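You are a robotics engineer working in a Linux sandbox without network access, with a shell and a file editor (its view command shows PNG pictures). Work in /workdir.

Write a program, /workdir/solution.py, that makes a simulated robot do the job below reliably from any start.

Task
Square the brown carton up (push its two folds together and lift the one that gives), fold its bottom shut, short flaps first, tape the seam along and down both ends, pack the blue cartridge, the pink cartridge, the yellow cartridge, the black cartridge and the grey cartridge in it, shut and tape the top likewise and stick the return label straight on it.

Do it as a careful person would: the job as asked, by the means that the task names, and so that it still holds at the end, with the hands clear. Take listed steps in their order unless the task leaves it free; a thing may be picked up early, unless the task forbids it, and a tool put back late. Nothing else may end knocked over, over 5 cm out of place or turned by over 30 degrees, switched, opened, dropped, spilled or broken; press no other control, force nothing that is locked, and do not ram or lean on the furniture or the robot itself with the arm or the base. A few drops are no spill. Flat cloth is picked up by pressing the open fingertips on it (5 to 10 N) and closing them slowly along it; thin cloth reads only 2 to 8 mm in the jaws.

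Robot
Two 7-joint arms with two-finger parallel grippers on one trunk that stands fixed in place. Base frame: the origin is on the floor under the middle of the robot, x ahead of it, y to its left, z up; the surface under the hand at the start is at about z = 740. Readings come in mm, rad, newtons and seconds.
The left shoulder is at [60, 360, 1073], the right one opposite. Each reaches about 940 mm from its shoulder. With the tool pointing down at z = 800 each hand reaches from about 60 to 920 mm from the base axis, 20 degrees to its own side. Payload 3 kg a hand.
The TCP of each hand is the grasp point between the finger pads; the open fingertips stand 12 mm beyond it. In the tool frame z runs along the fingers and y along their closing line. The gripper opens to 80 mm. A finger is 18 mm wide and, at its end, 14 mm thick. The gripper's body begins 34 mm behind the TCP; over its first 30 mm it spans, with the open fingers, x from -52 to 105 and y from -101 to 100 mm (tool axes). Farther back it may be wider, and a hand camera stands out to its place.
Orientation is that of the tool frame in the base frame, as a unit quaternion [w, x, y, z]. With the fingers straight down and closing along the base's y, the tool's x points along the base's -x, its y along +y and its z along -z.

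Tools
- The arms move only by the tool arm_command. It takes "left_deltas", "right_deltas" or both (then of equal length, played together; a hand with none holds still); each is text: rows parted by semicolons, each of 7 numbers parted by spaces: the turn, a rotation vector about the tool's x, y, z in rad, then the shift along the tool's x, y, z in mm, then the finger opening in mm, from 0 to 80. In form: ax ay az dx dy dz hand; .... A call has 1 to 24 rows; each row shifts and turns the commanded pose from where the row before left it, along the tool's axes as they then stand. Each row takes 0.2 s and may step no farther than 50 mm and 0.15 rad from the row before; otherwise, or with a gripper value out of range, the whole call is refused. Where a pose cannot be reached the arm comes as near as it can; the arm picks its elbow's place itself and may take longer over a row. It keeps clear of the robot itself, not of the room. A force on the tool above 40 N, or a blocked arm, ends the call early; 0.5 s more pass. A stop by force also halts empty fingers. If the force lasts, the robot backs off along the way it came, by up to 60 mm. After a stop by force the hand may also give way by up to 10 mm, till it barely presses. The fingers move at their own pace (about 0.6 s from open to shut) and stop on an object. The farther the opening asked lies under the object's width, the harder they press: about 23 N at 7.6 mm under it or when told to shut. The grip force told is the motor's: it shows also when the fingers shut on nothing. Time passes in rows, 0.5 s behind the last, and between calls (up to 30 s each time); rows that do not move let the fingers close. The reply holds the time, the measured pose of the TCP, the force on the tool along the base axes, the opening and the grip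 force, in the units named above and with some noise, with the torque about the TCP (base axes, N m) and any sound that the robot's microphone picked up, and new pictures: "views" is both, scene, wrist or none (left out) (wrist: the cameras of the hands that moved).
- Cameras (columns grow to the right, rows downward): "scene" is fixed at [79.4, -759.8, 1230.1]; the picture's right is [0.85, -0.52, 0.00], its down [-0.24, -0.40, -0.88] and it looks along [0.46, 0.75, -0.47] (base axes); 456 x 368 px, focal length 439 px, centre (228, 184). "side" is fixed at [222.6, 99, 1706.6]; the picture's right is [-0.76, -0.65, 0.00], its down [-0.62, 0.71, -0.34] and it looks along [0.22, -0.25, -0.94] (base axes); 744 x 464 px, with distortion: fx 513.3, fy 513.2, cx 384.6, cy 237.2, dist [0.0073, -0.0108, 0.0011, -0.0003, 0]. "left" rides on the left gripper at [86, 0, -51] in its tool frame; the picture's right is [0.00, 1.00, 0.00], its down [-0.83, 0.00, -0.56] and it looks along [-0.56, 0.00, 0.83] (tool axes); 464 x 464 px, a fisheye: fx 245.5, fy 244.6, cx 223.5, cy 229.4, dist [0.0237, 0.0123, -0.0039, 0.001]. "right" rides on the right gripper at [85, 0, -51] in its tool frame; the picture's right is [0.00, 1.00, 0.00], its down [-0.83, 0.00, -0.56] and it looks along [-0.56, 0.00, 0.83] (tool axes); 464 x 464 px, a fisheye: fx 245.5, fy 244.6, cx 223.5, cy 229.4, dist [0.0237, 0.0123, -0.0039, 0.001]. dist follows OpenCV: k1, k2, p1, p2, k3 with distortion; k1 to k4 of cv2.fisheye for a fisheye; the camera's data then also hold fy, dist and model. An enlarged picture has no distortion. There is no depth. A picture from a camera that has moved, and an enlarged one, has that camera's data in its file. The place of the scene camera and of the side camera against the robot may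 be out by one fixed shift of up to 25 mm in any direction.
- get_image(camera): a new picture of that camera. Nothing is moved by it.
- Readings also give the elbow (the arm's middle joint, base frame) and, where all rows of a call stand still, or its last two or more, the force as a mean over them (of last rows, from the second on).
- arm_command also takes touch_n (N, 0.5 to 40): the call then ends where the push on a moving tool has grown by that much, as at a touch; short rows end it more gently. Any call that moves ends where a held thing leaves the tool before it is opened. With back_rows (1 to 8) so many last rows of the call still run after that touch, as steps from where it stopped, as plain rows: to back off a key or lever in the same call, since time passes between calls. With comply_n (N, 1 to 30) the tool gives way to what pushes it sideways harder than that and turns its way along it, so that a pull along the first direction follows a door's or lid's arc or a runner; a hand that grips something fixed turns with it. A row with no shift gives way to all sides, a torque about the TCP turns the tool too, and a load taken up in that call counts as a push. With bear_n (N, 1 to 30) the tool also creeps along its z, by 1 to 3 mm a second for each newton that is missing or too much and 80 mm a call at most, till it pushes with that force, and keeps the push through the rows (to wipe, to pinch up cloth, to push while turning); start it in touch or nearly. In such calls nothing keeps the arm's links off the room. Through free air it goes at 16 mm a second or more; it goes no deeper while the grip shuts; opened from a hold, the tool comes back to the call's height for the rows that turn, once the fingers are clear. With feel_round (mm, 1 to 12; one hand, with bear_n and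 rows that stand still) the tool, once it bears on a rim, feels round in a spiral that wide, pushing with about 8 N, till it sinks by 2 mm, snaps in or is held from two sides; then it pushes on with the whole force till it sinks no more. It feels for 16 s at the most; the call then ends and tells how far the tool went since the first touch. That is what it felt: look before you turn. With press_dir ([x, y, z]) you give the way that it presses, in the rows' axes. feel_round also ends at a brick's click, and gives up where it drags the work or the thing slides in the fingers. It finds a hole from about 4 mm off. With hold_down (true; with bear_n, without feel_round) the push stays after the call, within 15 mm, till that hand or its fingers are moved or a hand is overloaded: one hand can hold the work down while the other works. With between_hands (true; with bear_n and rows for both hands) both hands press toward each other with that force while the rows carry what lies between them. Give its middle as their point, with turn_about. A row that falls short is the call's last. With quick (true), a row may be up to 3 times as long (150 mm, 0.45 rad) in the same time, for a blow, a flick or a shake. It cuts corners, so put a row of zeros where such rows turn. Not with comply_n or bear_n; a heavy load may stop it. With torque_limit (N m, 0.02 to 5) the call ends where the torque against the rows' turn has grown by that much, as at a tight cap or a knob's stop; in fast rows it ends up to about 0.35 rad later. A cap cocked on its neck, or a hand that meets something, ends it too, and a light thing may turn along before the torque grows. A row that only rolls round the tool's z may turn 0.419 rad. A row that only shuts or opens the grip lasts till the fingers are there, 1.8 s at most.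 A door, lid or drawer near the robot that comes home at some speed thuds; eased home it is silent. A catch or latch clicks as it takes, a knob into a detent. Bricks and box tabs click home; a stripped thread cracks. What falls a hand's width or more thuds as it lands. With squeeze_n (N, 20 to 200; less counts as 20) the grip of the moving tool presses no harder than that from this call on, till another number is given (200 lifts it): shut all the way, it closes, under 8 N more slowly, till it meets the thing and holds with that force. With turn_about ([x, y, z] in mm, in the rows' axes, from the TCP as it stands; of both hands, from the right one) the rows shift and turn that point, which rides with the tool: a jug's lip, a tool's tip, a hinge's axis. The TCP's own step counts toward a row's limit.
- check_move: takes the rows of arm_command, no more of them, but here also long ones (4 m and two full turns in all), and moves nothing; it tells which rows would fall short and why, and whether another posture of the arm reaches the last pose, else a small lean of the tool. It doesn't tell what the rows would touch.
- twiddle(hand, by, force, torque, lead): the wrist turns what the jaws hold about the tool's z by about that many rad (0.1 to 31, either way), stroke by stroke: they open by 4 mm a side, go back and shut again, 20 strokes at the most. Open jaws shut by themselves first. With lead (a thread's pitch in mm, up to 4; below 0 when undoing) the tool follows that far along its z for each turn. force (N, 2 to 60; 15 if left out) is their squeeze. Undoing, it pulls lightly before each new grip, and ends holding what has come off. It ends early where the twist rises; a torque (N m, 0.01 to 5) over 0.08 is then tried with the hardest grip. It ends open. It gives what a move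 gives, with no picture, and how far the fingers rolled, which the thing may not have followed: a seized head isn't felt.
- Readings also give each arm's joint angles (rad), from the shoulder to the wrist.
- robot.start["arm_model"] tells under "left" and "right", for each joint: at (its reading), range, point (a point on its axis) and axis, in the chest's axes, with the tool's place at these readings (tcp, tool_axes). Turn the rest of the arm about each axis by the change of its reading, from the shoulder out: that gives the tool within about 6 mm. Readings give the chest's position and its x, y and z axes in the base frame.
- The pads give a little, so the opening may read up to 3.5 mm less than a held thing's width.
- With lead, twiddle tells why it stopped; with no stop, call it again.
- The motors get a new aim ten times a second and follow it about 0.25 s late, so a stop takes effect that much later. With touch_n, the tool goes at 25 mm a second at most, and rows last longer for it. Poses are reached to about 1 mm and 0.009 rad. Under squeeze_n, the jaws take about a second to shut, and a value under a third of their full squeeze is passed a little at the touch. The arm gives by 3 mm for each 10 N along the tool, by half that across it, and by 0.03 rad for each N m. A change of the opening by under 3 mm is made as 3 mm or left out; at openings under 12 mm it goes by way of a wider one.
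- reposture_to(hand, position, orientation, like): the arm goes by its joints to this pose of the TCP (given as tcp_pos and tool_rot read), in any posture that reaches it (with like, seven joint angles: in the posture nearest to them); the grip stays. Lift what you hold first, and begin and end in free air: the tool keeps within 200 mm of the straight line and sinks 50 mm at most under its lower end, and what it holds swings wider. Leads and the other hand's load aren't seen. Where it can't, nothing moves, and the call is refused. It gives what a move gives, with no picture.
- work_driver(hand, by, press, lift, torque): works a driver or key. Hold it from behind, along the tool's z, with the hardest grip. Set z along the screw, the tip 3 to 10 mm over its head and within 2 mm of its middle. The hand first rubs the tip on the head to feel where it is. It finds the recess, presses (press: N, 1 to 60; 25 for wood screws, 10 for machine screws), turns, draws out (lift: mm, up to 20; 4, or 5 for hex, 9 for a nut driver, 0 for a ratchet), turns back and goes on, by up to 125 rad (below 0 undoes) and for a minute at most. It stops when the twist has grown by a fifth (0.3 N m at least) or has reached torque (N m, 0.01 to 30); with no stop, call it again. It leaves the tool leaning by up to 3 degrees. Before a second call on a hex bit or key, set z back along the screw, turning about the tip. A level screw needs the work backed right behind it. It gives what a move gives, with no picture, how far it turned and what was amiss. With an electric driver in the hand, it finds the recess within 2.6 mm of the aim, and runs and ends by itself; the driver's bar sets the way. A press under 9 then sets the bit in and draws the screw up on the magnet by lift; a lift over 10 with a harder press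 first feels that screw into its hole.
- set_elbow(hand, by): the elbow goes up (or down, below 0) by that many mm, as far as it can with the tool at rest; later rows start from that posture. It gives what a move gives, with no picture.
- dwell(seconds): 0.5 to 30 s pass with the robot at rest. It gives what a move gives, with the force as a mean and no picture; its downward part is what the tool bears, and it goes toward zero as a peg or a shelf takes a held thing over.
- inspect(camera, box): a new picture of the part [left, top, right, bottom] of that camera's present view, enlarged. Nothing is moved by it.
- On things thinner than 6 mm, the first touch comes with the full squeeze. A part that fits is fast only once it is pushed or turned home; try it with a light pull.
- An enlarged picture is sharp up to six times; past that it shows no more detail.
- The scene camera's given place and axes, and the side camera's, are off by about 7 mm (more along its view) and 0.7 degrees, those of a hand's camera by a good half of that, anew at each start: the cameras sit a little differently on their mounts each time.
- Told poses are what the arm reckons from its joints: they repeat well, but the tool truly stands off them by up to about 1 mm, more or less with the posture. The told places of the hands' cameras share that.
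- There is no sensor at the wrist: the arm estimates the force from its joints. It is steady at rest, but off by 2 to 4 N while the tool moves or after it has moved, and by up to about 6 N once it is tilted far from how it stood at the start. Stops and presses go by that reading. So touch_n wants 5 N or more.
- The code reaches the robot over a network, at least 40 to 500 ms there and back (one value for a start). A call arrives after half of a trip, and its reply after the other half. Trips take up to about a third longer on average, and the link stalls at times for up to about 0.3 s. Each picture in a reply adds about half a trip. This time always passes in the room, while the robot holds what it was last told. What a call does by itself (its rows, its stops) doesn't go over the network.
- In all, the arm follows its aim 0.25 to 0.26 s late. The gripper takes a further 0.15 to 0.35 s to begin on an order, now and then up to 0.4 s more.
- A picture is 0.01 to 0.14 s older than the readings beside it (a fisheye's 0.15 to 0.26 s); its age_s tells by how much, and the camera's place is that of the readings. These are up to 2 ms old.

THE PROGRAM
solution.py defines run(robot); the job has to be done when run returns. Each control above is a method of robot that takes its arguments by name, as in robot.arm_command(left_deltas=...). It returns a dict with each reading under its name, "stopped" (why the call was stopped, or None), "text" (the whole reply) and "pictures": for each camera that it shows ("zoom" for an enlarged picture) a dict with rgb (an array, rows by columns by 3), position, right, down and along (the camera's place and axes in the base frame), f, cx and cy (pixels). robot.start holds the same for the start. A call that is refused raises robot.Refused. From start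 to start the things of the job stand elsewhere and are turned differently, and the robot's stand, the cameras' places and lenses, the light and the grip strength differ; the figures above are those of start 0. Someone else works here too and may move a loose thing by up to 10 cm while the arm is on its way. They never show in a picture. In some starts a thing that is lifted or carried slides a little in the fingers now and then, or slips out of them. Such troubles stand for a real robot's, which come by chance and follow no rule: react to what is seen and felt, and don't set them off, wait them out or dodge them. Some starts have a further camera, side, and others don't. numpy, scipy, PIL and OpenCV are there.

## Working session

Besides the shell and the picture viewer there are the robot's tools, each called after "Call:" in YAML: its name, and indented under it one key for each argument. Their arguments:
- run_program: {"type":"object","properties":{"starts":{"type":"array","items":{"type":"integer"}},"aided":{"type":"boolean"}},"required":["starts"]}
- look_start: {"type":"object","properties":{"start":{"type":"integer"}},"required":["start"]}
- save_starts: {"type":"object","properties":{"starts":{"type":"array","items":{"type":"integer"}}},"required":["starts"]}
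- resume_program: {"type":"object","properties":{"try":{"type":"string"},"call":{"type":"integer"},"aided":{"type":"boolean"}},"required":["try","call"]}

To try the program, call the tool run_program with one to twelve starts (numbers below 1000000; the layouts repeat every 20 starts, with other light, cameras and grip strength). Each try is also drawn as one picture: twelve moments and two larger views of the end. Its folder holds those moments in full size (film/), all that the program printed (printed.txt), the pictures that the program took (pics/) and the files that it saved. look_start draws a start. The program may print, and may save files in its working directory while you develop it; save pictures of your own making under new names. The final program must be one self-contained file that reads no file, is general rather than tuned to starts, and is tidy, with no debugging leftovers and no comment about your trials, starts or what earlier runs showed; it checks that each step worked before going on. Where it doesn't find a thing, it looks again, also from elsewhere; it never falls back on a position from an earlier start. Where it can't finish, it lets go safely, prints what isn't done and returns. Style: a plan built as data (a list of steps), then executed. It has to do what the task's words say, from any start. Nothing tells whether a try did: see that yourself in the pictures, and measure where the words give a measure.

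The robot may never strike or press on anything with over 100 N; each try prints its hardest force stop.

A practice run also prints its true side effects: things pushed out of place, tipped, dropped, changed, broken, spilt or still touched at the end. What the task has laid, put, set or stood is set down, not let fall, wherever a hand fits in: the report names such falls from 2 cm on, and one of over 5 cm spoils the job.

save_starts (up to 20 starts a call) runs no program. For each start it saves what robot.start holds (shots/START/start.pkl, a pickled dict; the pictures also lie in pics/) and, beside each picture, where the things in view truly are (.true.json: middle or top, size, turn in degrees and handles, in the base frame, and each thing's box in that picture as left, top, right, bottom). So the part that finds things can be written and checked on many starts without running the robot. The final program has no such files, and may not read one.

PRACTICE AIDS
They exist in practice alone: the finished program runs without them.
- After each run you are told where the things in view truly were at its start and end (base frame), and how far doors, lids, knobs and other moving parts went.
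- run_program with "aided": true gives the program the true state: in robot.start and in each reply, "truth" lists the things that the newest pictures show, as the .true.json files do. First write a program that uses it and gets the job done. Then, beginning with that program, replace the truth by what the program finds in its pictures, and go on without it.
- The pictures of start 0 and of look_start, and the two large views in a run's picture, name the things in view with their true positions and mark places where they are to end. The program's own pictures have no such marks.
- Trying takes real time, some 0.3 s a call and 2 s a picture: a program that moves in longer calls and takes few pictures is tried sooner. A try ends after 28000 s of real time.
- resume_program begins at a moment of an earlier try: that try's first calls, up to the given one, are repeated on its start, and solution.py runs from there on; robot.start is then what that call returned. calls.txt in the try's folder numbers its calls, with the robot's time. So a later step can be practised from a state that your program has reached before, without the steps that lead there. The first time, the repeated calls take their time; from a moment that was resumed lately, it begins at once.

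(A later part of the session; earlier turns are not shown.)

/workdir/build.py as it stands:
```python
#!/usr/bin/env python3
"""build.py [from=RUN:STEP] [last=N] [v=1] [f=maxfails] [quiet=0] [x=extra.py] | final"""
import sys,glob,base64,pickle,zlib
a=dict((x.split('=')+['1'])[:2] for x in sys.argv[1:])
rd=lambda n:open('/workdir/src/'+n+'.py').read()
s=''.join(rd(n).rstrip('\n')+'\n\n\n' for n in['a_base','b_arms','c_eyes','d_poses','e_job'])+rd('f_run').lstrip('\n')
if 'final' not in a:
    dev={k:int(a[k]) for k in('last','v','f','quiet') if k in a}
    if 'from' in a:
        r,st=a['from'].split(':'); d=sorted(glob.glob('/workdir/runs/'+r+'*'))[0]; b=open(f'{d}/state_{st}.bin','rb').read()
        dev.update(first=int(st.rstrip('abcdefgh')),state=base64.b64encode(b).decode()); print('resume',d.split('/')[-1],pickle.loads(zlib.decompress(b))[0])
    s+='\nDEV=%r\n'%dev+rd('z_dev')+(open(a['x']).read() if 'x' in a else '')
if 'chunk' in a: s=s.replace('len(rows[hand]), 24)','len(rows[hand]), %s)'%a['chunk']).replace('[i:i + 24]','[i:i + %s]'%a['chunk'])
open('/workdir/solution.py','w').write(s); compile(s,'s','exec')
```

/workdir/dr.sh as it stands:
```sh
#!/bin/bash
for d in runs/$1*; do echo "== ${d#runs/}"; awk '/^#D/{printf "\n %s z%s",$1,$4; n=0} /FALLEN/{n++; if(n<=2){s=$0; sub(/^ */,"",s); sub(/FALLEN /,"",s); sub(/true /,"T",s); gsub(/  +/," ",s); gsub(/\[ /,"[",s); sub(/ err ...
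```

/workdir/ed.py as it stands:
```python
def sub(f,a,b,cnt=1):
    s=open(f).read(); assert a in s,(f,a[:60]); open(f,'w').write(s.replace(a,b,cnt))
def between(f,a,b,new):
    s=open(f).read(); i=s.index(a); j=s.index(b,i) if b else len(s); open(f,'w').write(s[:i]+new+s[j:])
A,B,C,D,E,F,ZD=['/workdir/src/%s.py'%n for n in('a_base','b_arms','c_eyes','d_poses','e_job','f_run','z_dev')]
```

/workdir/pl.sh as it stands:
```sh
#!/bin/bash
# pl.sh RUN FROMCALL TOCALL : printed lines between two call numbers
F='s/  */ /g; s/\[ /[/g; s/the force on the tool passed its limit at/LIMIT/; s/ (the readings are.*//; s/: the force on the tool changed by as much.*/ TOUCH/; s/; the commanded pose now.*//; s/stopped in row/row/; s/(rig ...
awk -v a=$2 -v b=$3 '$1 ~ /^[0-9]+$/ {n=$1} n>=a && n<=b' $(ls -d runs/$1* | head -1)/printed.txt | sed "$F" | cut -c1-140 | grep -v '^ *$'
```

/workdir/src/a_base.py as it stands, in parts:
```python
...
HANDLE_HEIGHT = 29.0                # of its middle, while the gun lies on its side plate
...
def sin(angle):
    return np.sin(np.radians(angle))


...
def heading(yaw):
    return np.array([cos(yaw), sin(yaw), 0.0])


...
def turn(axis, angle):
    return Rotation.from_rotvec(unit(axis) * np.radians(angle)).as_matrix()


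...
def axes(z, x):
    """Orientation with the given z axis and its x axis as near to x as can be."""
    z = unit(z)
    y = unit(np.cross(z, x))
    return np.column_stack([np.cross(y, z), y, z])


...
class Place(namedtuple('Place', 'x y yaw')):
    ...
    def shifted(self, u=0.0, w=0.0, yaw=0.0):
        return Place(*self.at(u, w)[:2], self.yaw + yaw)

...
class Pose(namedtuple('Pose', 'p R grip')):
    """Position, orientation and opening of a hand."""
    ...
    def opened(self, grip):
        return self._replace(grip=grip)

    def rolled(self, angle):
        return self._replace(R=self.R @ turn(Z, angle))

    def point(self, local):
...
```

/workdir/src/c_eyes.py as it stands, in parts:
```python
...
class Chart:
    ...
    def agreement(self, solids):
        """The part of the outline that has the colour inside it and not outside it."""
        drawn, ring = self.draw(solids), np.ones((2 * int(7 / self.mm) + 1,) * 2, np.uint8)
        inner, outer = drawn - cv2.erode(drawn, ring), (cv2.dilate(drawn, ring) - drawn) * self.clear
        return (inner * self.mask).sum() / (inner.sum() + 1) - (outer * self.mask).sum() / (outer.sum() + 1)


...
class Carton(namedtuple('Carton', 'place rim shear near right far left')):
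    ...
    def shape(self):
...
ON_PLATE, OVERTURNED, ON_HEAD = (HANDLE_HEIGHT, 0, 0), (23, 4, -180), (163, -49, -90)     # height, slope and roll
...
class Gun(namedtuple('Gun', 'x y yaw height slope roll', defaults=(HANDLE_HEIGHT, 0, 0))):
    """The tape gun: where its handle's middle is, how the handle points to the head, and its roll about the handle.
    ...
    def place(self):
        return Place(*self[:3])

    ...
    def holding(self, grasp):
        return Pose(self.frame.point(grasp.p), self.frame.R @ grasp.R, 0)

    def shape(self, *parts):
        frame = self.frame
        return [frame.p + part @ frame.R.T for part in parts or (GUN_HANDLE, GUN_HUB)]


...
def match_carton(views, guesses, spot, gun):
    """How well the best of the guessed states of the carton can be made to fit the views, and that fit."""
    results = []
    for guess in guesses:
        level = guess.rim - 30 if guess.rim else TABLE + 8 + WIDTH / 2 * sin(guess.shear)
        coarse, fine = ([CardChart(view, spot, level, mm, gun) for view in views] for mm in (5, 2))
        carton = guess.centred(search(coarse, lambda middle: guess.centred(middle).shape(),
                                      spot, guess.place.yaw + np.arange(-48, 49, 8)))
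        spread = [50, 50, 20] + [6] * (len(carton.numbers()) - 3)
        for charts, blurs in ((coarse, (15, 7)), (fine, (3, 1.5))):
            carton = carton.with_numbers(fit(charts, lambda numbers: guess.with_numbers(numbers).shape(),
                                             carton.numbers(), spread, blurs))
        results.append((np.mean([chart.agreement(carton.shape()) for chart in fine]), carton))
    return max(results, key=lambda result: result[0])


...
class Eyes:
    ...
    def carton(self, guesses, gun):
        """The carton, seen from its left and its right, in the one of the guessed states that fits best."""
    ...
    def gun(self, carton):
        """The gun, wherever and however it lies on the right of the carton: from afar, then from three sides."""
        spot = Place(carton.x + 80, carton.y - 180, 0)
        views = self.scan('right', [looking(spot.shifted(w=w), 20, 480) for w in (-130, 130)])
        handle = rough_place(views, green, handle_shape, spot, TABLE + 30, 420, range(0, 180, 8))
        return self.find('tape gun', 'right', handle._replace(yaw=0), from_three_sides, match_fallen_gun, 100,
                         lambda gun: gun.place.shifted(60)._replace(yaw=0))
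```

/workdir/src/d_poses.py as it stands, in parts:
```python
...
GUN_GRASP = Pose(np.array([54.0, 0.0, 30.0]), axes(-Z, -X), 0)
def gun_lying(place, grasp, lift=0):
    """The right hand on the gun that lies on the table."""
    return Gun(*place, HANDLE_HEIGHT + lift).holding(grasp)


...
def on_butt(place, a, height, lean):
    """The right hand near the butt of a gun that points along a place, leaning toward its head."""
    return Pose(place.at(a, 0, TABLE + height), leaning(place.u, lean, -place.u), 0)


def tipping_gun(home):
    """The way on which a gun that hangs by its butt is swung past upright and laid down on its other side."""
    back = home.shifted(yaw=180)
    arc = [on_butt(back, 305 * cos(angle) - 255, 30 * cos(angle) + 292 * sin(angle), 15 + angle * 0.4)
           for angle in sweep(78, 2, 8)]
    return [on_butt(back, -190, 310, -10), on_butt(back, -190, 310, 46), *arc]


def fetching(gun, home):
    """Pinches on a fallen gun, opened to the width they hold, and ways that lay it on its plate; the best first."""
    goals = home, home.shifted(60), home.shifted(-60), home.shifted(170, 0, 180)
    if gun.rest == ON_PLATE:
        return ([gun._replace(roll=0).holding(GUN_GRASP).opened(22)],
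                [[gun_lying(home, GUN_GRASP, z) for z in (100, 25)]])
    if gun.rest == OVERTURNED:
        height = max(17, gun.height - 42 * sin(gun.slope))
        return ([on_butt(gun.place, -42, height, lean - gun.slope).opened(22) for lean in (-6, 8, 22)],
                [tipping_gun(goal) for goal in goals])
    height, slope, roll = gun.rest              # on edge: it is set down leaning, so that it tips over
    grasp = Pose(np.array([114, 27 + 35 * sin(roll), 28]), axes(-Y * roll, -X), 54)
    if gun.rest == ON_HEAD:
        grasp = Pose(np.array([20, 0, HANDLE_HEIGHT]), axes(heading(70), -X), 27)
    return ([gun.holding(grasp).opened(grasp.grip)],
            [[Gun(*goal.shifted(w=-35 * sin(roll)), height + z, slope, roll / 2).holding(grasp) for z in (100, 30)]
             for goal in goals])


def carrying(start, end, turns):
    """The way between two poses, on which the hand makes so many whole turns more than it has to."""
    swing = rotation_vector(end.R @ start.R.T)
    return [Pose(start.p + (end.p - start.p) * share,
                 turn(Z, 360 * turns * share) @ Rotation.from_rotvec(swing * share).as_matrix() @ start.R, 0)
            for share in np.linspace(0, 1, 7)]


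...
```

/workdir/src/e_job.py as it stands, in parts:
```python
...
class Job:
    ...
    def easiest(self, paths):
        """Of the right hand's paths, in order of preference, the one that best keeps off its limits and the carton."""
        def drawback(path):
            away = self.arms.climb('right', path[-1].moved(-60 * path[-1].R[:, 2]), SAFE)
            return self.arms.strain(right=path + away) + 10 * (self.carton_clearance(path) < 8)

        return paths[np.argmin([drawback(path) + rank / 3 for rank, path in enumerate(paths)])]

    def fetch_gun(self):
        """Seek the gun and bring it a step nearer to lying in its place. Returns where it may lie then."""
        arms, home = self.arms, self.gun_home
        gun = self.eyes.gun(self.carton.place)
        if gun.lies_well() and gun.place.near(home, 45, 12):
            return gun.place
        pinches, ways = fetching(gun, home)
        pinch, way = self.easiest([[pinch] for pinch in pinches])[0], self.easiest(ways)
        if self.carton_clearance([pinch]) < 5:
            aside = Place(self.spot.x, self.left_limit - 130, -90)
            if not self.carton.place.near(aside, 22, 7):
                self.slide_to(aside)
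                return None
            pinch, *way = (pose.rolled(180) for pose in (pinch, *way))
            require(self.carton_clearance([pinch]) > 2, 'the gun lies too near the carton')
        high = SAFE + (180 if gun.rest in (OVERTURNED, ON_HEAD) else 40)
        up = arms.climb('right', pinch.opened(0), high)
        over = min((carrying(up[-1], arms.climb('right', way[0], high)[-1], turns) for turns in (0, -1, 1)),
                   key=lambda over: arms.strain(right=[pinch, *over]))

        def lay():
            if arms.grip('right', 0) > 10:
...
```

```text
                                                                                                                                                                                                                                                                                                                                                                                                                                                                                                                                                                                                                                                                                                                                                                                                                                                                                                                                                                                                                                                                                                                                                                                                                                                                                                                                                                                                                                                                                                                                                                                                                                                                                                                                                                                                                                                                                            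                                                                                                                                                                                    
END t1260 [(123, 0), (53, 0), (105, 0), (76, 1)]

start 13: the program ran to its end; ended at 817 s after 394 calls; force stops 0; side effects: return gun is still touched; picture: runs/107_start13/film.png
truly, at the start (base frame, mm): brown carton middle [446.0, -76.0, 742.0], turned -75.0 degrees; blue cartridge middle [353.0, 143.0, 764.0], turned -93.0 degrees; brown carton inside top [403.0, -87.0, 818.0], turned -75.0 degrees; pink cartridge middle [409.0, 138.0, 764.0], turned -98.0 degrees; yellow cartridge middle [465.0, 134.0, 764.0], turned -94.0 degrees; black cartridge middle [521.0, 129.0, 764.0], turned -92.0 degrees; grey cartridge middle [576.0, 125.0, 764.0], turned -97.0 degrees; return label middle [417.0, 284.0, 815.0], turned -84.0 degrees; brown carton back wall middle [485.0, -220.0, 751.0], turned to 178.0 degrees (shut 90.0, open 0.0); brown carton back top flap middle [571.0, -197.0, 751.0], turned to 0.0 degrees (shut 90.0, open 0.0); brown carton front top flap middle [531.0, -52.0, 742.0], turned to 0.0 degrees (shut 90.0, open 0.0); brown carton left wall middle [436.0, -42.0, 748.0], turned to 2.0 degrees (shut 90.0, open 0.0); brown carton right wall middle [495.0, -254.0, 744.0], turned to 2.0 degrees (shut 90.0, open 0.0); brown carton left top flap middle [518.0, -19.0, 748.0], turned to 0.0 degrees (shut 90.0, open 0.0); brown carton right top flap middle [577.0, -231.0, 744.0], turned to -0.0 degrees (shut 90.0, open 0.0); brown carton back bottom flap middle [400.0, -244.0, 751.0], turned to 0.0 degrees (shut 90.0, open 0.0)
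truly, at the end (base frame, mm): brown carton middle [378.0, -176.0, 866.0], turned -130.0 degrees; blue cartridge middle [353.0, 143.0, 764.0], turned -93.0 degrees; brown carton inside top [437.0, -225.0, 911.0], turned -130.0 degrees; pink cartridge middle [409.0, 138.0, 764.0], turned -98.0 degrees; yellow cartridge middle [465.0, 134.0, 764.0], turned -94.0 degrees; black cartridge middle [521.0, 129.0, 764.0], turned -92.0 degrees; grey cartridge middle [576.0, 125.0, 764.0], turned -97.0 degrees; return label middle [417.0, 284.0, 815.0], turned -84.0 degrees; green tape gun middle [452.0, -485.0, 1159.0], turned 9.0 degrees; label feeder middle [449.0, 287.0, 777.0], turned -84.0 degrees; brown carton back bottom flap middle [469.0, -260.0, 940.0], turned to 52.8 degrees (shut 90.0, open 0.0); brown carton right bottom flap middle [389.0, -286.0, 913.0], turned to 90.2 degrees (shut 90.0, open 0.0); brown carton right wall middle [364.0, -314.0, 866.0], turned to 87.4 degrees (shut 90.0, open 0.0); brown carton front bottom flap middle [401.0, -195.0, 941.0], turned to 51.8 degrees (shut 90.0, open 0.0); brown carton back wall middle [492.0, -280.0, 866.0], turned to 92.6 degrees (shut 90.0, open 0.0); brown carton left bottom flap middle [481.0, -170.0, 914.0], turned to 88.8 degrees (shut 90.0, open 0.0)
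truly, parts that move: brown carton back wall turns from 90 (shut) to 0 (open) degrees: 178 at the start, 45 to 178 on the way, 92.6 at the end; brown carton back top flap turns from 90 (shut) to 0 (open) degrees: 0 at the start, 0 to 1.2 on the way, 0.6 at the end; brown carton front top flap turns from 90 (shut) to 0 (open) degrees: 0 at the start, -0.5 to 0.9 on the way, -0.1 at the end; brown carton left wall turns from 90 (shut) to 0 (open) degrees: 2 at the start, 2 to 94.3 on the way, 87.4 at the end; brown carton right wall turns from 90 (shut) to 0 (open) degrees: 2 at the start, 2 to 135 on the way, 87.4 at the end; brown carton left top flap turns from 90 (shut) to 0 (open) degrees: 0 at the start, 0 to 0 on the way, 0 at the end; brown carton right top flap turns from 90 (shut) to 0 (open) degrees: -0 at the start, -0 to 0.3 on the way, 0.3 at the end; brown carton back bottom flap turns from 90 (shut) to 0 (open) degrees: 0 at the start, -2 to 90.3 on the way, 52.8 at the end
7 1070] F[3 3 1] g79.8 RP 
   385 r [ 407 -487  940] F[2 3 2] g79.8  
    386 gun (358 -466 -22) err 0.3 1.0 -0.2
   387 r [ 407 -486  820] F[3 2 2] g45.0  
   388 r [ 408 -487  770] F[3 3 2] g45.0  
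   389 r [ 408 -487  770] F[3 4 2] g21.9/33  
   390 r [ 407 -487  799] F[ 1  3 -4] g21.9/33  
   391 r [ 417 -488 1092] F[ 2  0 -4] g21.9/33  
   392 r [ 434 -489 1190] F[ 2 -1 -5] g21.9/33  
    393 droop 1.1 true 0.3 c [-30.6  18.    1.1] grasp 54.0
                                                                                                                                                                                                                                                                                                                                                                                                                                                                                                                                                                                                                                                                                                                                                                                                                                                                                                                                                                                                                                                                                                                                                                                                                                                                                                                                                                                                                                                                                                                                                                                                                                                                                                                                                                                                                                                                                                                                                                                                                                                                                
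END t817 [(46, 0), (90, 0), (48, 0), (47, 0)]

start 10: the program ran to its end; ended at 1042 s after 437 calls; force stops 0; side effects: return gun is still touched; picture: runs/107_start10/film.png
truly, at the start (base frame, mm): brown carton middle [413.0, -208.0, 742.0], turned -76.0 degrees; blue cartridge middle [320.0, 30.0, 764.0], turned -93.0 degrees; brown carton inside top [369.0, -218.0, 818.0], turned -76.0 degrees; pink cartridge middle [375.0, 26.0, 764.0], turned -98.0 degrees; yellow cartridge middle [431.0, 21.0, 764.0], turned -94.0 degrees; black cartridge middle [487.0, 17.0, 764.0], turned -92.0 degrees; grey cartridge middle [543.0, 12.0, 764.0], turned -97.0 degrees; return label middle [404.0, 202.0, 815.0], turned -100.0 degrees; brown carton back top flap middle [535.0, -332.0, 751.0], turned to 0.0 degrees (shut 90.0, open 0.0); brown carton front top flap middle [499.0, -186.0, 742.0], turned to 0.0 degrees (shut 90.0, open 0.0); carton leaflet middle [794.0, -246.0, 873.0], turned -89.0 degrees; brown carton left top flap middle [487.0, -153.0, 748.0], turned to 0.0 degrees (shut 90.0, open 0.0); brown carton right top flap middle [539.0, -367.0, 744.0], turned to -0.0 degrees (shut 90.0, open 0.0); brown carton back wall middle [448.0, -353.0, 751.0], turned to 178.0 degrees (shut 90.0, open 0.0); label feeder middle [436.0, 197.0, 777.0], turned -100.0 degrees; brown carton left wall middle [404.0, -174.0, 748.0], turned to 2.0 degrees (shut 90.0, open 0.0)
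truly, at the end (base frame, mm): brown carton middle [388.0, -269.0, 866.0], turned -141.0 degrees; blue cartridge middle [320.0, 30.0, 764.0], turned -93.0 degrees; pink cartridge middle [375.0, 26.0, 764.0], turned -98.0 degrees; yellow cartridge middle [431.0, 21.0, 764.0], turned -94.0 degrees; black cartridge middle [487.0, 17.0, 764.0], turned -92.0 degrees; grey cartridge middle [543.0, 12.0, 764.0], turned -97.0 degrees; return label middle [404.0, 202.0, 815.0], turned -100.0 degrees; green tape gun middle [452.0, -592.0, 1158.0], turned 166.0 degrees; brown carton back bottom flap middle [460.0, -369.0, 940.0], turned to 53.0 degrees (shut 90.0, open 0.0); brown carton right bottom flap middle [377.0, -378.0, 912.0], turned to 92.5 degrees (shut 90.0, open 0.0); label feeder middle [436.0, 197.0, 777.0], turned -100.0 degrees; brown carton back wall middle [479.0, -392.0, 866.0], turned to 92.6 degrees (shut 90.0, open 0.0); brown carton right wall middle [347.0, -401.0, 866.0], turned to 87.4 degrees (shut 90.0, open 0.0); brown carton front bottom flap middle [407.0, -292.0, 941.0], turned to 51.4 degrees (shut 90.0, open 0.0); green two-by-four brick middle [551.0, 600.0, 752.0], turned 91.0 degrees; brown carton left bottom flap middle [490.0, -283.0, 914.0], turned to 88.7 degrees (shut 90.0, open 0.0)
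truly, parts that move: brown carton back top flap turns from 90 (shut) to 0 (open) degrees: 0 at the start, 0 to 0.4 on the way, 0.1 at the end; brown carton front top flap turns from 90 (shut) to 0 (open) degrees: 0 at the start, 0 to 1.2 on the way, -0 at the end; brown carton left top flap turns from 90 (shut) to 0 (open) degrees: 0 at the start, 0 to 0 on the way, 0 at the end; brown carton right top flap turns from 90 (shut) to 0 (open) degrees: -0 at the start, -0 to -0 on the way, 0 at the end; brown carton back wall turns from 90 (shut) to 0 (open) degrees: 178 at the start, 45 to 178 on the way, 92.6 at the end; brown carton left wall turns from 90 (shut) to 0 (open) degrees: 2 at the start, 2 to 135 on the way, 87.4 at the end; brown carton right wall turns from 90 (shut) to 0 (open) degrees: 2 at the start, 2 to 135 on the way, 87.4 at the end; brown carton right bottom flap turns from 90 (shut) to 0 (open) degrees: -0 at the start, -0 to 154.4 on the way, 92.5 at the end
0  2 -1] g80.0  
    426 gun (413 -604 0) err -0.4 -0.9 0.2
   427 r [ 467 -603  820] F[0 2 0] g44.8  
   428 r [ 467 -604  770] F[ 0  2 -1] g44.8  
   429 r [ 467 -604  770] F[0 2 0] g21.8/39  
   430 r [ 467 -604  800] F[ 0  3 -6] g21.8/40  
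   431 r [ 457 -599 1081] F[ 0  2 -6] g21.8/39  
   432 r [ 438 -590 1180] F[ 2  1 -5] g21.8/39  
   433 r [ 435 -590 1189] F[ 2  2 -3] g21.8/40  
    434 droop 0.7 true -0.0 c [-32.2  16.9   0.4] grasp 54.0
                                                                                                                                                                                                                                                                                                                                                                                                                                                                                                                                                                                                                                                                                                                                                                                                                                                                                                                                                                                                                                                                                                                                                                                                                                                                                                                                                                                                                                                                                                                                                                                                                                                                                                                                                                                                                                                                                                                                                                                                                                                                                
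END t1041 [(47, 0), (49, 0), (89, 0), (84, 0)]

start 7: the program ran to its end; ended at 880 s after 417 calls; force stops 0; side effects: return gun is still touched; picture: runs/107_start7/film.png
truly, at the start (base frame, mm): brown carton middle [558.0, -221.0, 742.0], turned -83.0 degrees; blue cartridge middle [457.0, 18.0, 764.0], turned -92.0 degrees; brown carton inside top [514.0, -226.0, 818.0], turned -83.0 degrees; pink cartridge middle [513.0, 14.0, 764.0], turned -97.0 degrees; yellow cartridge middle [569.0, 10.0, 764.0], turned -93.0 degrees; black cartridge middle [625.0, 7.0, 764.0], turned -91.0 degrees; grey cartridge middle [681.0, 3.0, 764.0], turned -96.0 degrees; return label middle [565.0, 171.0, 815.0], turned -87.0 degrees; label feeder middle [598.0, 172.0, 777.0], turned -87.0 degrees; cartridge tray middle [569.0, 10.0, 747.0], turned -94.0 degrees; brown carton front bottom flap middle [470.0, -232.0, 742.0], turned to 0.0 degrees (shut 90.0, open 0.0); brown carton back bottom flap middle [488.0, -380.0, 751.0], turned to 0.0 degrees (shut 90.0, open 0.0); brown carton left bottom flap middle [469.0, -196.0, 748.0], turned to 0.0 degrees (shut 90.0, open 0.0); brown carton back wall middle [576.0, -370.0, 751.0], turned to 178.0 degrees (shut 90.0, open 0.0); brown carton left wall middle [554.0, -186.0, 748.0], turned to 2.0 degrees (shut 90.0, open 0.0); brown carton right bottom flap middle [496.0, -415.0, 744.0], turned to -0.0 degrees (shut 90.0, open 0.0)
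truly, at the end (base frame, mm): brown carton middle [436.0, -232.0, 866.0], turned -144.0 degrees; blue cartridge middle [457.0, 18.0, 764.0], turned -92.0 degrees; pink cartridge middle [513.0, 14.0, 764.0], turned -97.0 degrees; yellow cartridge middle [569.0, 10.0, 764.0], turned -93.0 degrees; black cartridge middle [625.0, 7.0, 764.0], turned -91.0 degrees; grey cartridge middle [681.0, 3.0, 764.0], turned -96.0 degrees; return label middle [565.0, 171.0, 815.0], turned -87.0 degrees; green tape gun middle [498.0, -556.0, 1159.0], turned 161.0 degrees; brown carton back bottom flap middle [504.0, -335.0, 940.0], turned to 52.6 degrees (shut 90.0, open 0.0); brown carton right bottom flap middle [420.0, -339.0, 914.0], turned to 88.4 degrees (shut 90.0, open 0.0); brown carton back wall middle [522.0, -359.0, 866.0], turned to 91.7 degrees (shut 90.0, open 0.0); brown carton right wall middle [388.0, -361.0, 866.0], turned to 88.3 degrees (shut 90.0, open 0.0); brown carton front bottom flap middle [454.0, -256.0, 941.0], turned to 51.5 degrees (shut 90.0, open 0.0); label feeder middle [598.0, 172.0, 777.0], turned -87.0 degrees; brown carton left bottom flap middle [539.0, -252.0, 913.0], turned to 90.0 degrees (shut 90.0, open 0.0); green two-by-four brick middle [651.0, 600.0, 752.0], turned 91.0 degrees
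truly, parts that move: brown carton front bottom flap turns from 90 (shut) to 0 (open) degrees: 0 at the start, 0 to 88.2 on the way, 51.5 at the end; brown carton back bottom flap turns from 90 (shut) to 0 (open) degrees: 0 at the start, -2 to 90 on the way, 52.6 at the end; brown carton left bottom flap turns from 90 (shut) to 0 (open) degrees: 0 at the start, 0 to 150.8 on the way, 90 at the end; brown carton back wall turns from 90 (shut) to 0 (open) degrees: 178 at the start, 45 to 178 on the way, 91.7 at the end; brown carton left wall turns from 90 (shut) to 0 (open) degrees: 2 at the start, 2 to 97.7 on the way, 88.3 at the end; brown carton right bottom flap turns from 90 (shut) to 0 (open) degrees: -0 at the start, -0 to 147.9 on the way, 88.4 at the end; brown carton right wall turns from 90 (shut) to 0 (open) degrees: 2 at the start, 2 to 135 on the way, 88.3 at the end; brown carton back top flap turns from 90 (shut) to 0 (open) degrees: 0 at the start, 0 to 0.4 on the way, 0.2 at the end
69] F[1 0 1] g79.8 RP 
   400 r [ 506 -553  940] F[1 1 3] g79.8  
    401 gun (454 -537 -17) err -0.2 -0.8 0.6
   402 r [ 505 -553  820] F[0 1 1] g45.0  
   403 r [ 505 -552  770] F[-1  0  0] g45.0  
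   404 r [ 505 -553  770] F[0 0 0] g21.9/43  
   405 r [ 505 -553  800] F[ 0  0 -4] g21.9/42  
   406 r [ 497 -553 1092] F[ 1 -2 -4] g21.9/43  
   407 r [ 481 -555 1190] F[ 1 -2 -5] g21.9/43  
    408 droop 0.9 true 0.2 c [-30.8  17.1   0.9] grasp 54.0
                                                                                                                                                                                                                                                                                                                                                                                                                                                                                                                                                                                                                                                                                                                                                                                                                                                                                                                                                                                                                                                                                                                                                                                                                                                                                                                                                                                                                                                                                                                                                                                                                                                                                                                                                                                                                                                                                                                                                                                                                                                                                
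END t879 [(52, 0), (48, 0), (48, 0), (86, 0)]

start 16: the program ran to its end; ended at 637 s after 286 calls; force stops 0; side effects: none; picture: runs/107_start16/film.png
truly, at the start (base frame, mm): brown carton middle [679.0, -208.0, 742.0], turned -97.0 degrees; blue cartridge middle [549.0, 44.0, 764.0], turned -94.0 degrees; brown carton inside top [635.0, -203.0, 818.0], turned -97.0 degrees; pink cartridge middle [605.0, 38.0, 764.0], turned -99.0 degrees; yellow cartridge middle [660.0, 33.0, 764.0], turned -95.0 degrees; black cartridge middle [716.0, 27.0, 764.0], turned -93.0 degrees; grey cartridge middle [772.0, 22.0, 764.0], turned -98.0 degrees; return label middle [620.0, 195.0, 815.0], turned -99.0 degrees; brown carton left bottom flap middle [599.0, -163.0, 748.0], turned to 0.0 degrees (shut 90.0, open 0.0); brown carton front bottom flap middle [591.0, -197.0, 742.0], turned to 0.0 degrees (shut 90.0, open 0.0); label feeder middle [653.0, 190.0, 777.0], turned -99.0 degrees; brown carton back bottom flap middle [573.0, -346.0, 751.0], turned to 0.0 degrees (shut 90.0, open 0.0); brown carton left wall middle [684.0, -173.0, 748.0], turned to 2.0 degrees (shut 90.0, open 0.0); brown carton right bottom flap middle [572.0, -381.0, 744.0], turned to -0.0 degrees (shut 90.0, open 0.0); brown carton back wall middle [661.0, -357.0, 751.0], turned to 178.0 degrees (shut 90.0, open 0.0); cartridge tray middle [660.0, 33.0, 747.0], turned -96.0 degrees
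truly, at the end (base frame, mm): brown carton middle [581.0, -253.0, 866.0], turned -178.0 degrees; blue cartridge middle [549.0, 44.0, 764.0], turned -94.0 degrees; brown carton inside top [583.0, -330.0, 911.0], turned -178.0 degrees; pink cartridge middle [605.0, 38.0, 764.0], turned -99.0 degrees; yellow cartridge middle [660.0, 33.0, 764.0], turned -95.0 degrees; black cartridge middle [716.0, 27.0, 764.0], turned -93.0 degrees; grey cartridge middle [772.0, 22.0, 764.0], turned -98.0 degrees; return label middle [620.0, 195.0, 815.0], turned -99.0 degrees; brown carton back bottom flap middle [578.0, -376.0, 940.0], turned to 52.7 degrees (shut 90.0, open 0.0); brown carton back wall middle [579.0, -407.0, 866.0], turned to 92.5 degrees (shut 90.0, open 0.0); brown carton right bottom flap middle [506.0, -334.0, 914.0], turned to 88.7 degrees (shut 90.0, open 0.0); brown carton right wall middle [468.0, -333.0, 866.0], turned to 87.5 degrees (shut 90.0, open 0.0); label feeder middle [653.0, 190.0, 777.0], turned -99.0 degrees; brown carton back top flap middle [579.0, -406.0, 778.0], turned to 0.8 degrees (shut 90.0, open 0.0); brown carton front bottom flap middle [582.0, -283.0, 941.0], turned to 51.0 degrees (shut 90.0, open 0.0); green tape gun middle [730.0, -751.0, 789.0], turned 130.0 degrees
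truly, parts that move: brown carton left bottom flap turns from 90 (shut) to 0 (open) degrees: 0 at the start, 0 to 150.3 on the way, 89.9 at the end; brown carton front bottom flap turns from 90 (shut) to 0 (open) degrees: 0 at the start, 0 to 87.3 on the way, 51 at the end; brown carton back bottom flap turns from 90 (shut) to 0 (open) degrees: 0 at the start, -2 to 90.3 on the way, 52.7 at the end; brown carton left wall turns from 90 (shut) to 0 (open) degrees: 2 at the start, 2 to 135 on the way, 87.5 at the end; brown carton right bottom flap turns from 90 (shut) to 0 (open) degrees: -0 at the start, -0 to 146.6 on the way, 88.7 at the end; brown carton back wall turns from 90 (shut) to 0 (open) degrees: 178 at the start, 45 to 178 on the way, 92.5 at the end; brown carton right wall turns from 90 (shut) to 0 (open) degrees: 2 at the start, 2 to 135 on the way, 87.5 at the end; brown carton back top flap turns from 90 (shut) to 0 (open) degrees: 0 at the start, 0 to 1.3 on the way, 0.8 at the end
8] F[0 1 2] g79.8  
   276 r [ 682 -768 1088] F[0 0 1] g79.8  
   278 r [ 671 -791 1088] F[0 0 2] g79.8  
    279 FALLEN [ 785 -817  130   33   22  -94] true [ 730 -751  789] y130 t90 err [ 1 -1  0] 0
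   280 r [ 641 -704 1070] F[-2 -2  0] g79.8 RP 
   281 r [ 685 -733  935] F[-2  0  0] g76.8  
Could not take the tape gun for the bottom: the right hand fell short of its pose
   282 r [ 639 -703 1071] F[-3 -1 -1] g76.8  
   283 r [ 400 -650 1091] F[-1  0  0] g76.8 RP 
                                                                                                                                                                                                                                                                                                                                                                                                                                                                                                                                                                                                                                                                                                                                                                                                                                                                                                                                                                                                                                                                                                                                                                                                                                                                                                                                                                                                                                                                                                                                                                                                                                                                                                                                                                                                                                                                                                                                                                                                                                                                                
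END t637 [(47, 0), (64, 1)]
```

```bash
cd /workdir; ./dr.sh 107 | cut -c1-260; grep -a -n "Could not" runs/107_start3/printed.txt | cut -c1-140; grep -a "carton 0\.\|FALLEN" runs/107_start3/printed.txt | tail -14 | cut -c1-130
```

```text
== 107_start10
 #D0 z1051 | 168 [361 -631 352 30 0 0]
 #D1 z1218 | 218 [686 -515 184 30 -2 -1]
 #D2 z1163 | 270 [605 -543 222 22 2 -180] | 309 [586 -603 180 30 -2 -2]
 #D3 z1221 | 362 [636 -718 170 30 0 -177] | 396 [585 -604 180 30 -2 -2]
== 107_start13
 #D0 z1098 | 165 [292 -435 331 28 0 -1]
 #D1 z1205 | 214 [625 -316 196 31 -2 -2] | 244 [625 -317 196 30 -2 -2]
 #D2 z1248 | 307 [695 -357 194 30 -1 -2]
 #D3 z1098 | 358 [309 -488 341 28 0 -1]
== 107_start16
 #D0 z1051 | 181 [518 -768 29 28 -1 0]
 #D1 z1247 | 231 [785 -817 130 33 22 -94] !the right hand fell short of | 247 [785 -817 130 33 22 -93]
== 107_start17
 #D0 z1163 | 178 [666 -523 216 21 2 -181] | 217 [613 -581 177 28 -1 -3] !stopped in row 4 (right hand
 #D1 z1213 | 304 [771 -684 162 48 16 -92]
 #D2 z1228 | 360 [759 -658 206 29 -2 -180] | 395 [611 -581 177 29 -1 -3] !stopped in row 6 (right hand
 #D3 z1172 | 468 [518 -586 142 163 -48 -93] !the gun is not between the f | 487 [519 -586 142 163 -49 -93]
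== 107_start2
 #D0 z1214 | 166 [627 -536 188 30 -2 -3]
 #D1 z1182 | 218 [668 -484 175 29 -2 -2]
 #D2 z1133 | 270 [637 -246 288 22 3 -178] | 305 [637 -246 288 22 3 -177]
 #D3 z1210 | 402 [745 -644 179 35 22 -93]
== 107_start3
 | 33 [638 -609 2 30 -1 0] !stopped in row 4 (right hand | 190 [624 -625 2 29 -1 0]
 #D0 z1200 | 226 [758 -607 148 30 -2 0]
 #D1 z1051 | 280 [582 -601 347 29 -1 -1]
 #D2 z1098 | 331 [379 -469 342 30 -1 -2] !the carton did not slide alo | 363 [379 -469 342 30 -1 -1] !the left and the right hand 
== 107_start4
 #D0 z1133 | 165 [328 -419 295 31 -1 -1] | 200 [328 -419 295 31 0 -1]
 #D1 z1098 | 261 [379 -511 327 30 0 -1]
 #D2 z1163 | 310 None TNone | 317 [587 -332 211 30 -1 1]
 #D3 z1176 | 410 [765 -582 141 30 -1 1]
== 107_start7
 #D0 z1239 | 177 [703 -466 196 30 -2 -3]
 #D1 z1213 | 232 [735 -482 166 29 -2 -2]
 #D2 z1197 | 283 [745 -509 195 34 21 -94]
 #D3 z1163 | 334 [774 -500 215 20 2 -180] | 372 [619 -589 162 29 -2 -4]
162:Could not take the tape gun for the bottom: stopped in row 4 (right hand): the held thing left the tool; the commanded pose is now the m
323:Could not take the tape gun for the bottom: the carton did not slide along
360:Could not take the tape gun for the bottom: the left and the right hand fell short of its pose
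375:Could not take the tape gun for the bottom: the left and the right hand fell short of its pose
390:Could not take the tape gun for the bottom: the left and the right hand fell short of its pose
    199 carton 0.72 (580 -331 -177) s87 L53 55 S90 102 err -0.6 1.1 -0.3 | wall 87 52 53 89 89
    226 FALLEN [ 758 -607  148   30   -2    0] true [ 676 -577  769] y148 t0 err [ 1  0 -1] 0
    251 carton 0.72 (580 -330 -177) s87 L52 55 S90 102 err -0.6 1.0 -0.2 | wall 87 52 53 89 89
    280 FALLEN [ 582 -601  347   29   -1   -1] true [ 669 -603  769] y-13 t0 err [ 0 -1 -1] -0
    303 carton 0.72 (580 -330 -177) s87 L52 54 S90 103 err -0.7 1.0 -0.1 | wall 87 52 53 89 89
    331 FALLEN [ 379 -469  342   30   -1   -2] true [ 466 -479  769] y-17 t0 err [-1  0 -1] -1
    336 carton 0.73 (573 -312 -185) s87 L52 55 S89 103 err -0.3 1.4 0.2 | wall 88 52 53 89 89
    349 carton 0.64 (580 -146 -270) s90 L53 52 S77 83 err -0.1 -1.4 -0.2 | wall 88 51 53 89 89
    363 FALLEN [ 379 -469  342   30   -1   -1] true [ 466 -479  769] y-17 t0 err [-1  0 -1] -1
    387 carton 0.69 (581 -145 -270) s89 L52 51 S86 80 err 0.8 -1.5 -0.3 | wall 88 51 53 89 89
    398 carton 0.65 (586 -148 -271) s88 L52 50 S71 80 err 1.7 -3.5 -1.3 | wall 88 51 53 89 89
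    403 carton 0.69 (584 -149 -270) s89 L52 51 S90 79 err 0.8 -1.2 -0.4 | wall 88 51 53 89 89
    414 carton 0.64 (590 -150 -271) s89 L53 50 S72 78 err 2.1 -4.1 -1.7 | wall 88 51 53 89 89
    419 carton 0.69 (588 -150 -270) s89 L52 51 S91 84 err 1.5 -1.8 -0.8 | wall 88 51 53 89 89
```

```bash
cd /workdir; grep -n "^GUN_HANDLE" -A2 src/c_eyes.py; cat > e6.py <<'EOF'
from ed import *
between(D, "def fetching(gun, home):", "def carrying(", '''def fetching(gun, home):
    """The pinch on a fallen gun, opened to the width it holds, and ways that lay it on its plate, the best first."""
    goals = home, home.shifted(60), home.shifted(-60), home.shifted(170, 0, 180)
    if gun.rest == ON_PLATE:
        return gun._replace(roll=0).holding(GUN_GRASP).opened(22), [[gun_lying(home, GUN_GRASP, z) for z in (100, 25)]]
    if gun.rest == OVERTURNED:
        pinch = on_butt(gun.place, -42, max(17, gun.height - 42 * sin(gun.slope)), -6 - gun.slope)
        return pinch.opened(22), [tipping_gun(goal) for goal in goals]
    height, slope, roll = gun.rest              # on edge: it is set down leaning, so that it tips over
    grasp = Pose(np.array([114, 27 + 35 * sin(roll), 28]), axes(-Y * roll, -X), 54)
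    if gun.rest == ON_HEAD:
        grasp = Pose(np.array([20, 0, HANDLE_HEIGHT]), axes(heading(70), -X), 34)
    return (gun.holding(grasp).opened(grasp.grip),
            [[Gun(*goal.shifted(w=-35 * sin(roll)), height + z, slope, roll / 2).holding(grasp) for z in (100, 30)]
             for goal in goals])


''')
sub(A, '''    def rolled(self, angle):
        return self._replace(R=self.R @ turn(Z, angle))
''', '''    def turned(self, local, angle):
        return self._replace(R=self.R @ turn(local, angle))
''')
sub(E, """        pinches, ways = fetching(gun, home)
        pinch, way = self.easiest([[pinch] for pinch in pinches])[0], self.easiest(ways)
""", """        pinch, ways = fetching(gun, home)
        (pinch,), way = self.easiest([[pinch.turned(Y, lean)] for lean in (0, 14, 28)]), self.easiest(ways)
""")
sub(E, "pose.rolled(180)", "pose.turned(Z, 180)")
sub(C, """        results.append((np.mean([chart.agreement(carton.shape()) for chart in fine]), carton))
""", """        turned_round = abs(carton.place.yaw - guess.place.yaw) > 65
        results.append((np.mean([chart.agreement(carton.shape()) for chart in fine]) - turned_round, carton))
""")
EOF
python3 e6.py; ./build.py last=7 v=2 f=3 >/dev/null; ./pl.sh 107_start17 205 232 | head -40; ./pl.sh 107_start4 300 318
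```

```text
354:GUN_HANDLE = np.array([(a, side * b, HANDLE_HEIGHT + up * z) for a in (-65, 63) for side in (-1, 1) for up in (-1, 1)
355-                       for b, z in ((10.5, 12), (7, 16.5))])
356-GUN_BOSS = solid([43, -9, 3], 20 * X, 18 * Y, 12 * Z)
 205 r [494 -576 1070] F[0 0 1] g80.0 
 206 r [602 -628 1141] F[1 1 1] g80.0 RP 
 207 r [602 -628 1141] F[1 1 1] g80.0 
 209 r [601 -368 1140] F[2 0 0] g80.0 
 211 r [604 -538 1087] F[0 0 0] g80.0 RP 
 212 r [604 -537 1087] F[0 0 0] g80.0 
 214 r [568 -575 1088] F[1 1 0] g80.0 
 216 r [591 -620 1088] F[0 1 0] g80.0 
 217 FALLEN [613 -581 177 28 -1 -3] true [526 -594 769] y177 t0 err [1 0 -3] -0
 218 r [558 -578 1070] F[1 -1 0] g80.0 RP 
 219 r [558 -578 859] F[0 0 0] g45.0 
 220 r [559 -578 769] F[0 0 1] g45.0 
 221 r [559 -578 769] F[0 0 1] g22.0/21 
 222 r [559 -579 1061] F[0 0 -4] g22.0/21 
 223 r [536 -578 1110] F[0 1 -4] g22.0/21 
 224 r [508 -576 1110] F[1 0 -4] g22.0/21 
 225 r [494 -576 1110] F[0 0 -3] g22.0/21 
 226 r [494 -576 1110] F[0 0 -3] g22.0/21 
 227 r [494 -576 1110] F[1 0 -4] g22.0/21 RP 
 228 r [494 -575 870] F[0 0 -3] g22.0/21 
 229 r [494 -576 795] F[-1 0 -3] g22.0/21 
 230 r [494 -576 769] F[0 1 -2] g22.0/21 row 12  TOUCH
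 231 r [494 -576 769] F[1 0 0] g45.0 
 232 r [494 -576 829] F[0 0 0] g45.0 
 300 r [607 -622 1141] F[1 0 2] g79.9 
 302 r [607 -362 1141] F[0 -1 -1] g79.9 
 304 r [578 -288 1088] F[0 -1 1] g79.9 RP 
 305 r [578 -288 1087] F[0 -1 1] g79.9 
 307 r [542 -324 1087] F[1 2 0] g79.9 
 309 r [563 -371 1088] F[0 0 0] g79.9 
 310 FALLEN None true None
 311 r [578 -398 1088] F[1 2 -1] g79.9 RP 
 312 r [578 -398 1088] F[1 2 -1] g79.9 
 314 r [542 -434 1088] F[2 1 -2] g79.9 
 316 r [563 -480 1088] F[0 0 0] g79.9 
 317 FALLEN [587 -332 211 30 -1 1] true [522 -391 769] y-149 t0 err [1 1 0] -0
 318 l [530 -147 1195] F[0 2 0] g79.8 RP 
```

```bash
cd /workdir; ./build.py v=1 f=8
```

```text
(no output)
```

Call:
run_program:
  starts: [60,61,62,63,64,65,66,67,68,69,70,71]
  aided: true

```text
start 60: the program ran to its end; ended at 1336 s after 587 calls; force stops 0; side effects: none; picture: runs/108_start60/film.png
truly, at the start (base frame, mm): brown carton middle [444.0, -182.0, 742.0], turned -102.0 degrees; blue cartridge middle [345.0, 84.0, 764.0], turned -92.0 degrees; brown carton inside top [400.0, -173.0, 818.0], turned -102.0 degrees; pink cartridge middle [400.0, 80.0, 764.0], turned -97.0 degrees; yellow cartridge middle [456.0, 77.0, 764.0], turned -93.0 degrees; black cartridge middle [512.0, 73.0, 764.0], turned -91.0 degrees; grey cartridge middle [568.0, 69.0, 764.0], turned -96.0 degrees; return label middle [496.0, 255.0, 815.0], turned -115.0 degrees; label feeder middle [526.0, 241.0, 777.0], turned -115.0 degrees; brown carton front top flap middle [531.0, -200.0, 742.0], turned to 0.0 degrees (shut 90.0, open 0.0); brown carton left top flap middle [534.0, -165.0, 748.0], turned to 0.0 degrees (shut 90.0, open 0.0); brown carton back top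 flap middle [501.0, -347.0, 751.0], turned to 0.0 degrees (shut 90.0, open 0.0); brown carton left wall middle [451.0, -148.0, 748.0], turned to 2.0 degrees (shut 90.0, open 0.0); brown carton back wall middle [414.0, -329.0, 751.0], turned to 178.0 degrees (shut 90.0, open 0.0); brown carton right top flap middle [490.0, -381.0, 744.0], turned to -0.0 degrees (shut 90.0, open 0.0); brown carton right wall middle [407.0, -364.0, 744.0], turned to 2.0 degrees (shut 90.0, open 0.0)
truly, at the end (base frame, mm): brown carton middle [511.0, -245.0, 792.0], turned -107.0 degrees; blue cartridge middle [383.0, -207.0, 765.0], turned -107.0 degrees; brown carton inside top [438.0, -223.0, 748.0], turned -107.0 degrees; pink cartridge middle [498.0, -239.0, 767.0], turned -107.0 degrees; yellow cartridge middle [474.0, -235.0, 767.0], turned -107.0 degrees; black cartridge middle [451.0, -227.0, 767.0], turned -107.0 degrees; grey cartridge middle [427.0, -220.0, 767.0], turned -107.0 degrees; return label middle [398.0, -205.0, 845.0], turned 163.0 degrees; label feeder middle [526.0, 241.0, 777.0], turned -115.0 degrees; green tape gun middle [510.0, -518.0, 769.0], turned -10.0 degrees; green two-by-four brick middle [551.0, 650.0, 752.0], turned 91.0 degrees; blue two-by-two brick middle [611.0, 633.0, 752.0], turned -92.0 degrees; brown carton right top flap middle [414.0, -296.0, 839.0], turned to 89.9 degrees (shut 90.0, open 0.0); brown carton right wall middle [404.0, -333.0, 792.0], turned to 87.5 degrees (shut 90.0, open 0.0)
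truly, parts that move: brown carton front top flap turns from 90 (shut) to 0 (open) degrees: 0 at the start, -128.2 to 90.3 on the way, 90.1 at the end; brown carton left top flap turns from 90 (shut) to 0 (open) degrees: 0 at the start, 0 to 149.7 on the way, 89.9 at the end; brown carton back top flap turns from 90 (shut) to 0 (open) degrees: 0 at the start, -157.2 to 90.3 on the way, 90.2 at the end; brown carton left wall turns from 90 (shut) to 0 (open) degrees: 2 at the start, 2 to 134.9 on the way, 87.5 at the end; brown carton back wall turns from 90 (shut) to 0 (open) degrees: 178 at the start, 45.1 to 178 on the way, 92.5 at the end; brown carton right top flap turns from 90 (shut) to 0 (open) degrees: -0 at the start, -0 to 149.3 on the way, 89.9 at the end; brown carton right wall turns from 90 (shut) to 0 (open) degrees: 2 at the start, 2 to 134.9 on the way, 87.5 at the end; brown carton left bottom flap turns from 90 (shut) to 0 (open) degrees: 0 at the start, 0 to 150.6 on the way, 89.7 at the end
96.0, 255.0, 815.0])
    545 label (497 253 -25) err 2.1 -1.2 0.0
   548 l [439 280 840] F[ 0 -4 -2] g39.7  
   550 l [457 272 826] F[-6 -3  0] g14.1  
   551 l [461 270 842] F[ 6 -6 11] g2.2/30  
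   556 l [ 407 -168  870] F[-4  1  3] g0.3/30  
   560 r [ 386 -242  860] F[-3  1 11] g30.1  
#25 press_label @566 t1285
   570 r [ 429 -217 1070] F[ 1  2 -4] g29.8 RP 
    572 label (398 -206 -107) err -0.2 0.5 0.3
    585 label (398 -206 -107) err 0.6 0.3 0.3
#26 finish @585 t1331
LEFT 0
                                                                                                                                                                                                                                                                                                                                                                                                                                                                                                                                                                                                                                                                                                                                                                                                                                                                                                                                                                                                                                                                                                                                                                                                                                                                                                                                                                                                                                                                                                                                                                                                                                                                                                                                                                                                                                                                                                                                                                                                                                                                                
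END t1335

start 61: the program ran to its end; ended at 313 s after 135 calls; force stops 4, the hardest at 46 N; side effects: none; picture: runs/108_start61/film.png
truly, at the start (base frame, mm): brown carton middle [486.0, -236.0, 742.0], turned -95.0 degrees; blue cartridge middle [367.0, -19.0, 764.0], turned -90.0 degrees; brown carton inside top [442.0, -232.0, 818.0], turned -95.0 degrees; pink cartridge middle [422.0, -22.0, 764.0], turned -95.0 degrees; yellow cartridge middle [478.0, -24.0, 764.0], turned -91.0 degrees; black cartridge middle [535.0, -26.0, 764.0], turned -89.0 degrees; grey cartridge middle [590.0, -29.0, 764.0], turned -94.0 degrees; return label middle [462.0, 137.0, 815.0], turned -78.0 degrees; brown carton left wall middle [490.0, -201.0, 748.0], turned to 2.0 degrees (shut 90.0, open 0.0); brown carton left bottom flap middle [405.0, -194.0, 748.0], turned to 0.0 degrees (shut 90.0, open 0.0); brown carton front bottom flap middle [398.0, -228.0, 742.0], turned to 0.0 degrees (shut 90.0, open 0.0); brown carton left top flap middle [574.0, -209.0, 748.0], turned to 0.0 degrees (shut 90.0, open 0.0); brown carton front top flap middle [575.0, -245.0, 742.0], turned to 0.0 degrees (shut 90.0, open 0.0); brown carton back wall middle [472.0, -386.0, 751.0], turned to 178.0 degrees (shut 90.0, open 0.0); brown carton back bottom flap middle [384.0, -377.0, 751.0], turned to 0.0 degrees (shut 90.0, open 0.0); label feeder middle [495.0, 144.0, 777.0], turned -78.0 degrees
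truly, at the end (base frame, mm): brown carton middle [435.0, -473.0, 750.0], turned -89.0 degrees; blue cartridge middle [367.0, -19.0, 764.0], turned -90.0 degrees; brown carton inside top [390.0, -468.0, 826.0], turned -89.0 degrees; pink cartridge middle [422.0, -22.0, 764.0], turned -95.0 degrees; yellow cartridge middle [478.0, -24.0, 764.0], turned -91.0 degrees; black cartridge middle [535.0, -26.0, 764.0], turned -89.0 degrees; grey cartridge middle [590.0, -29.0, 764.0], turned -94.0 degrees; return label middle [462.0, 137.0, 815.0], turned -78.0 degrees; brown carton back wall middle [437.0, -601.0, 831.0], turned to 153.3 degrees (shut 90.0, open 0.0); brown carton back bottom flap middle [348.0, -603.0, 831.0], turned to 0.0 degrees (shut 90.0, open 0.0); brown carton back top flap middle [526.0, -600.0, 832.0], turned to 0.0 degrees (shut 90.0, open 0.0); brown carton right bottom flap middle [353.0, -649.0, 797.0], turned to -0.0 degrees (shut 90.0, open 0.0); green tape gun middle [454.0, -714.0, 769.0], turned 9.0 degrees; green two-by-four brick middle [551.0, 550.0, 752.0], turned 91.0 degrees; brown carton left wall middle [434.0, -426.0, 784.0], turned to 26.7 degrees (shut 90.0, open 0.0); brown carton left bottom flap middle [349.0, -428.0, 784.0], turned to 0.0 degrees (shut 90.0, open 0.0)
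truly, parts that move: brown carton left wall turns from 90 (shut) to 0 (open) degrees: 2 at the start, 2 to 72.6 on the way, 26.7 at the end; brown carton left bottom flap turns from 90 (shut) to 0 (open) degrees: 0 at the start, 0 to 0 on the way, 0 at the end; brown carton front bottom flap turns from 90 (shut) to 0 (open) degrees: 0 at the start, 0 to 0.1 on the way, 0.1 at the end; brown carton left top flap turns from 90 (shut) to 0 (open) degrees: 0 at the start, 0 to 0 on the way, 0 at the end; brown carton front top flap turns from 90 (shut) to 0 (open) degrees: 0 at the start, 0 to 0.3 on the way, 0.2 at the end; brown carton back wall turns from 90 (shut) to 0 (open) degrees: 178 at the start, 107.4 to 178 on the way, 153.3 at the end; brown carton back bottom flap turns from 90 (shut) to 0 (open) degrees: 0 at the start, 0 to 0 on the way, 0 at the end; brown carton back top flap turns from 90 (shut) to 0 (open) degrees: 0 at the start, 0 to 0 on the way, 0 at the end
 [ 438 -300  759] F[-1  3  3] g50.0 r [ 434 -609  880] F[ 2  1 -1] g16.1  
    132 carton 0.54 (437 -479 -90) s36 
FAILED 132 [('overfold', 1503), ('require', 50)]
Could not square the carton: the walls sprang back
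LEFT 24
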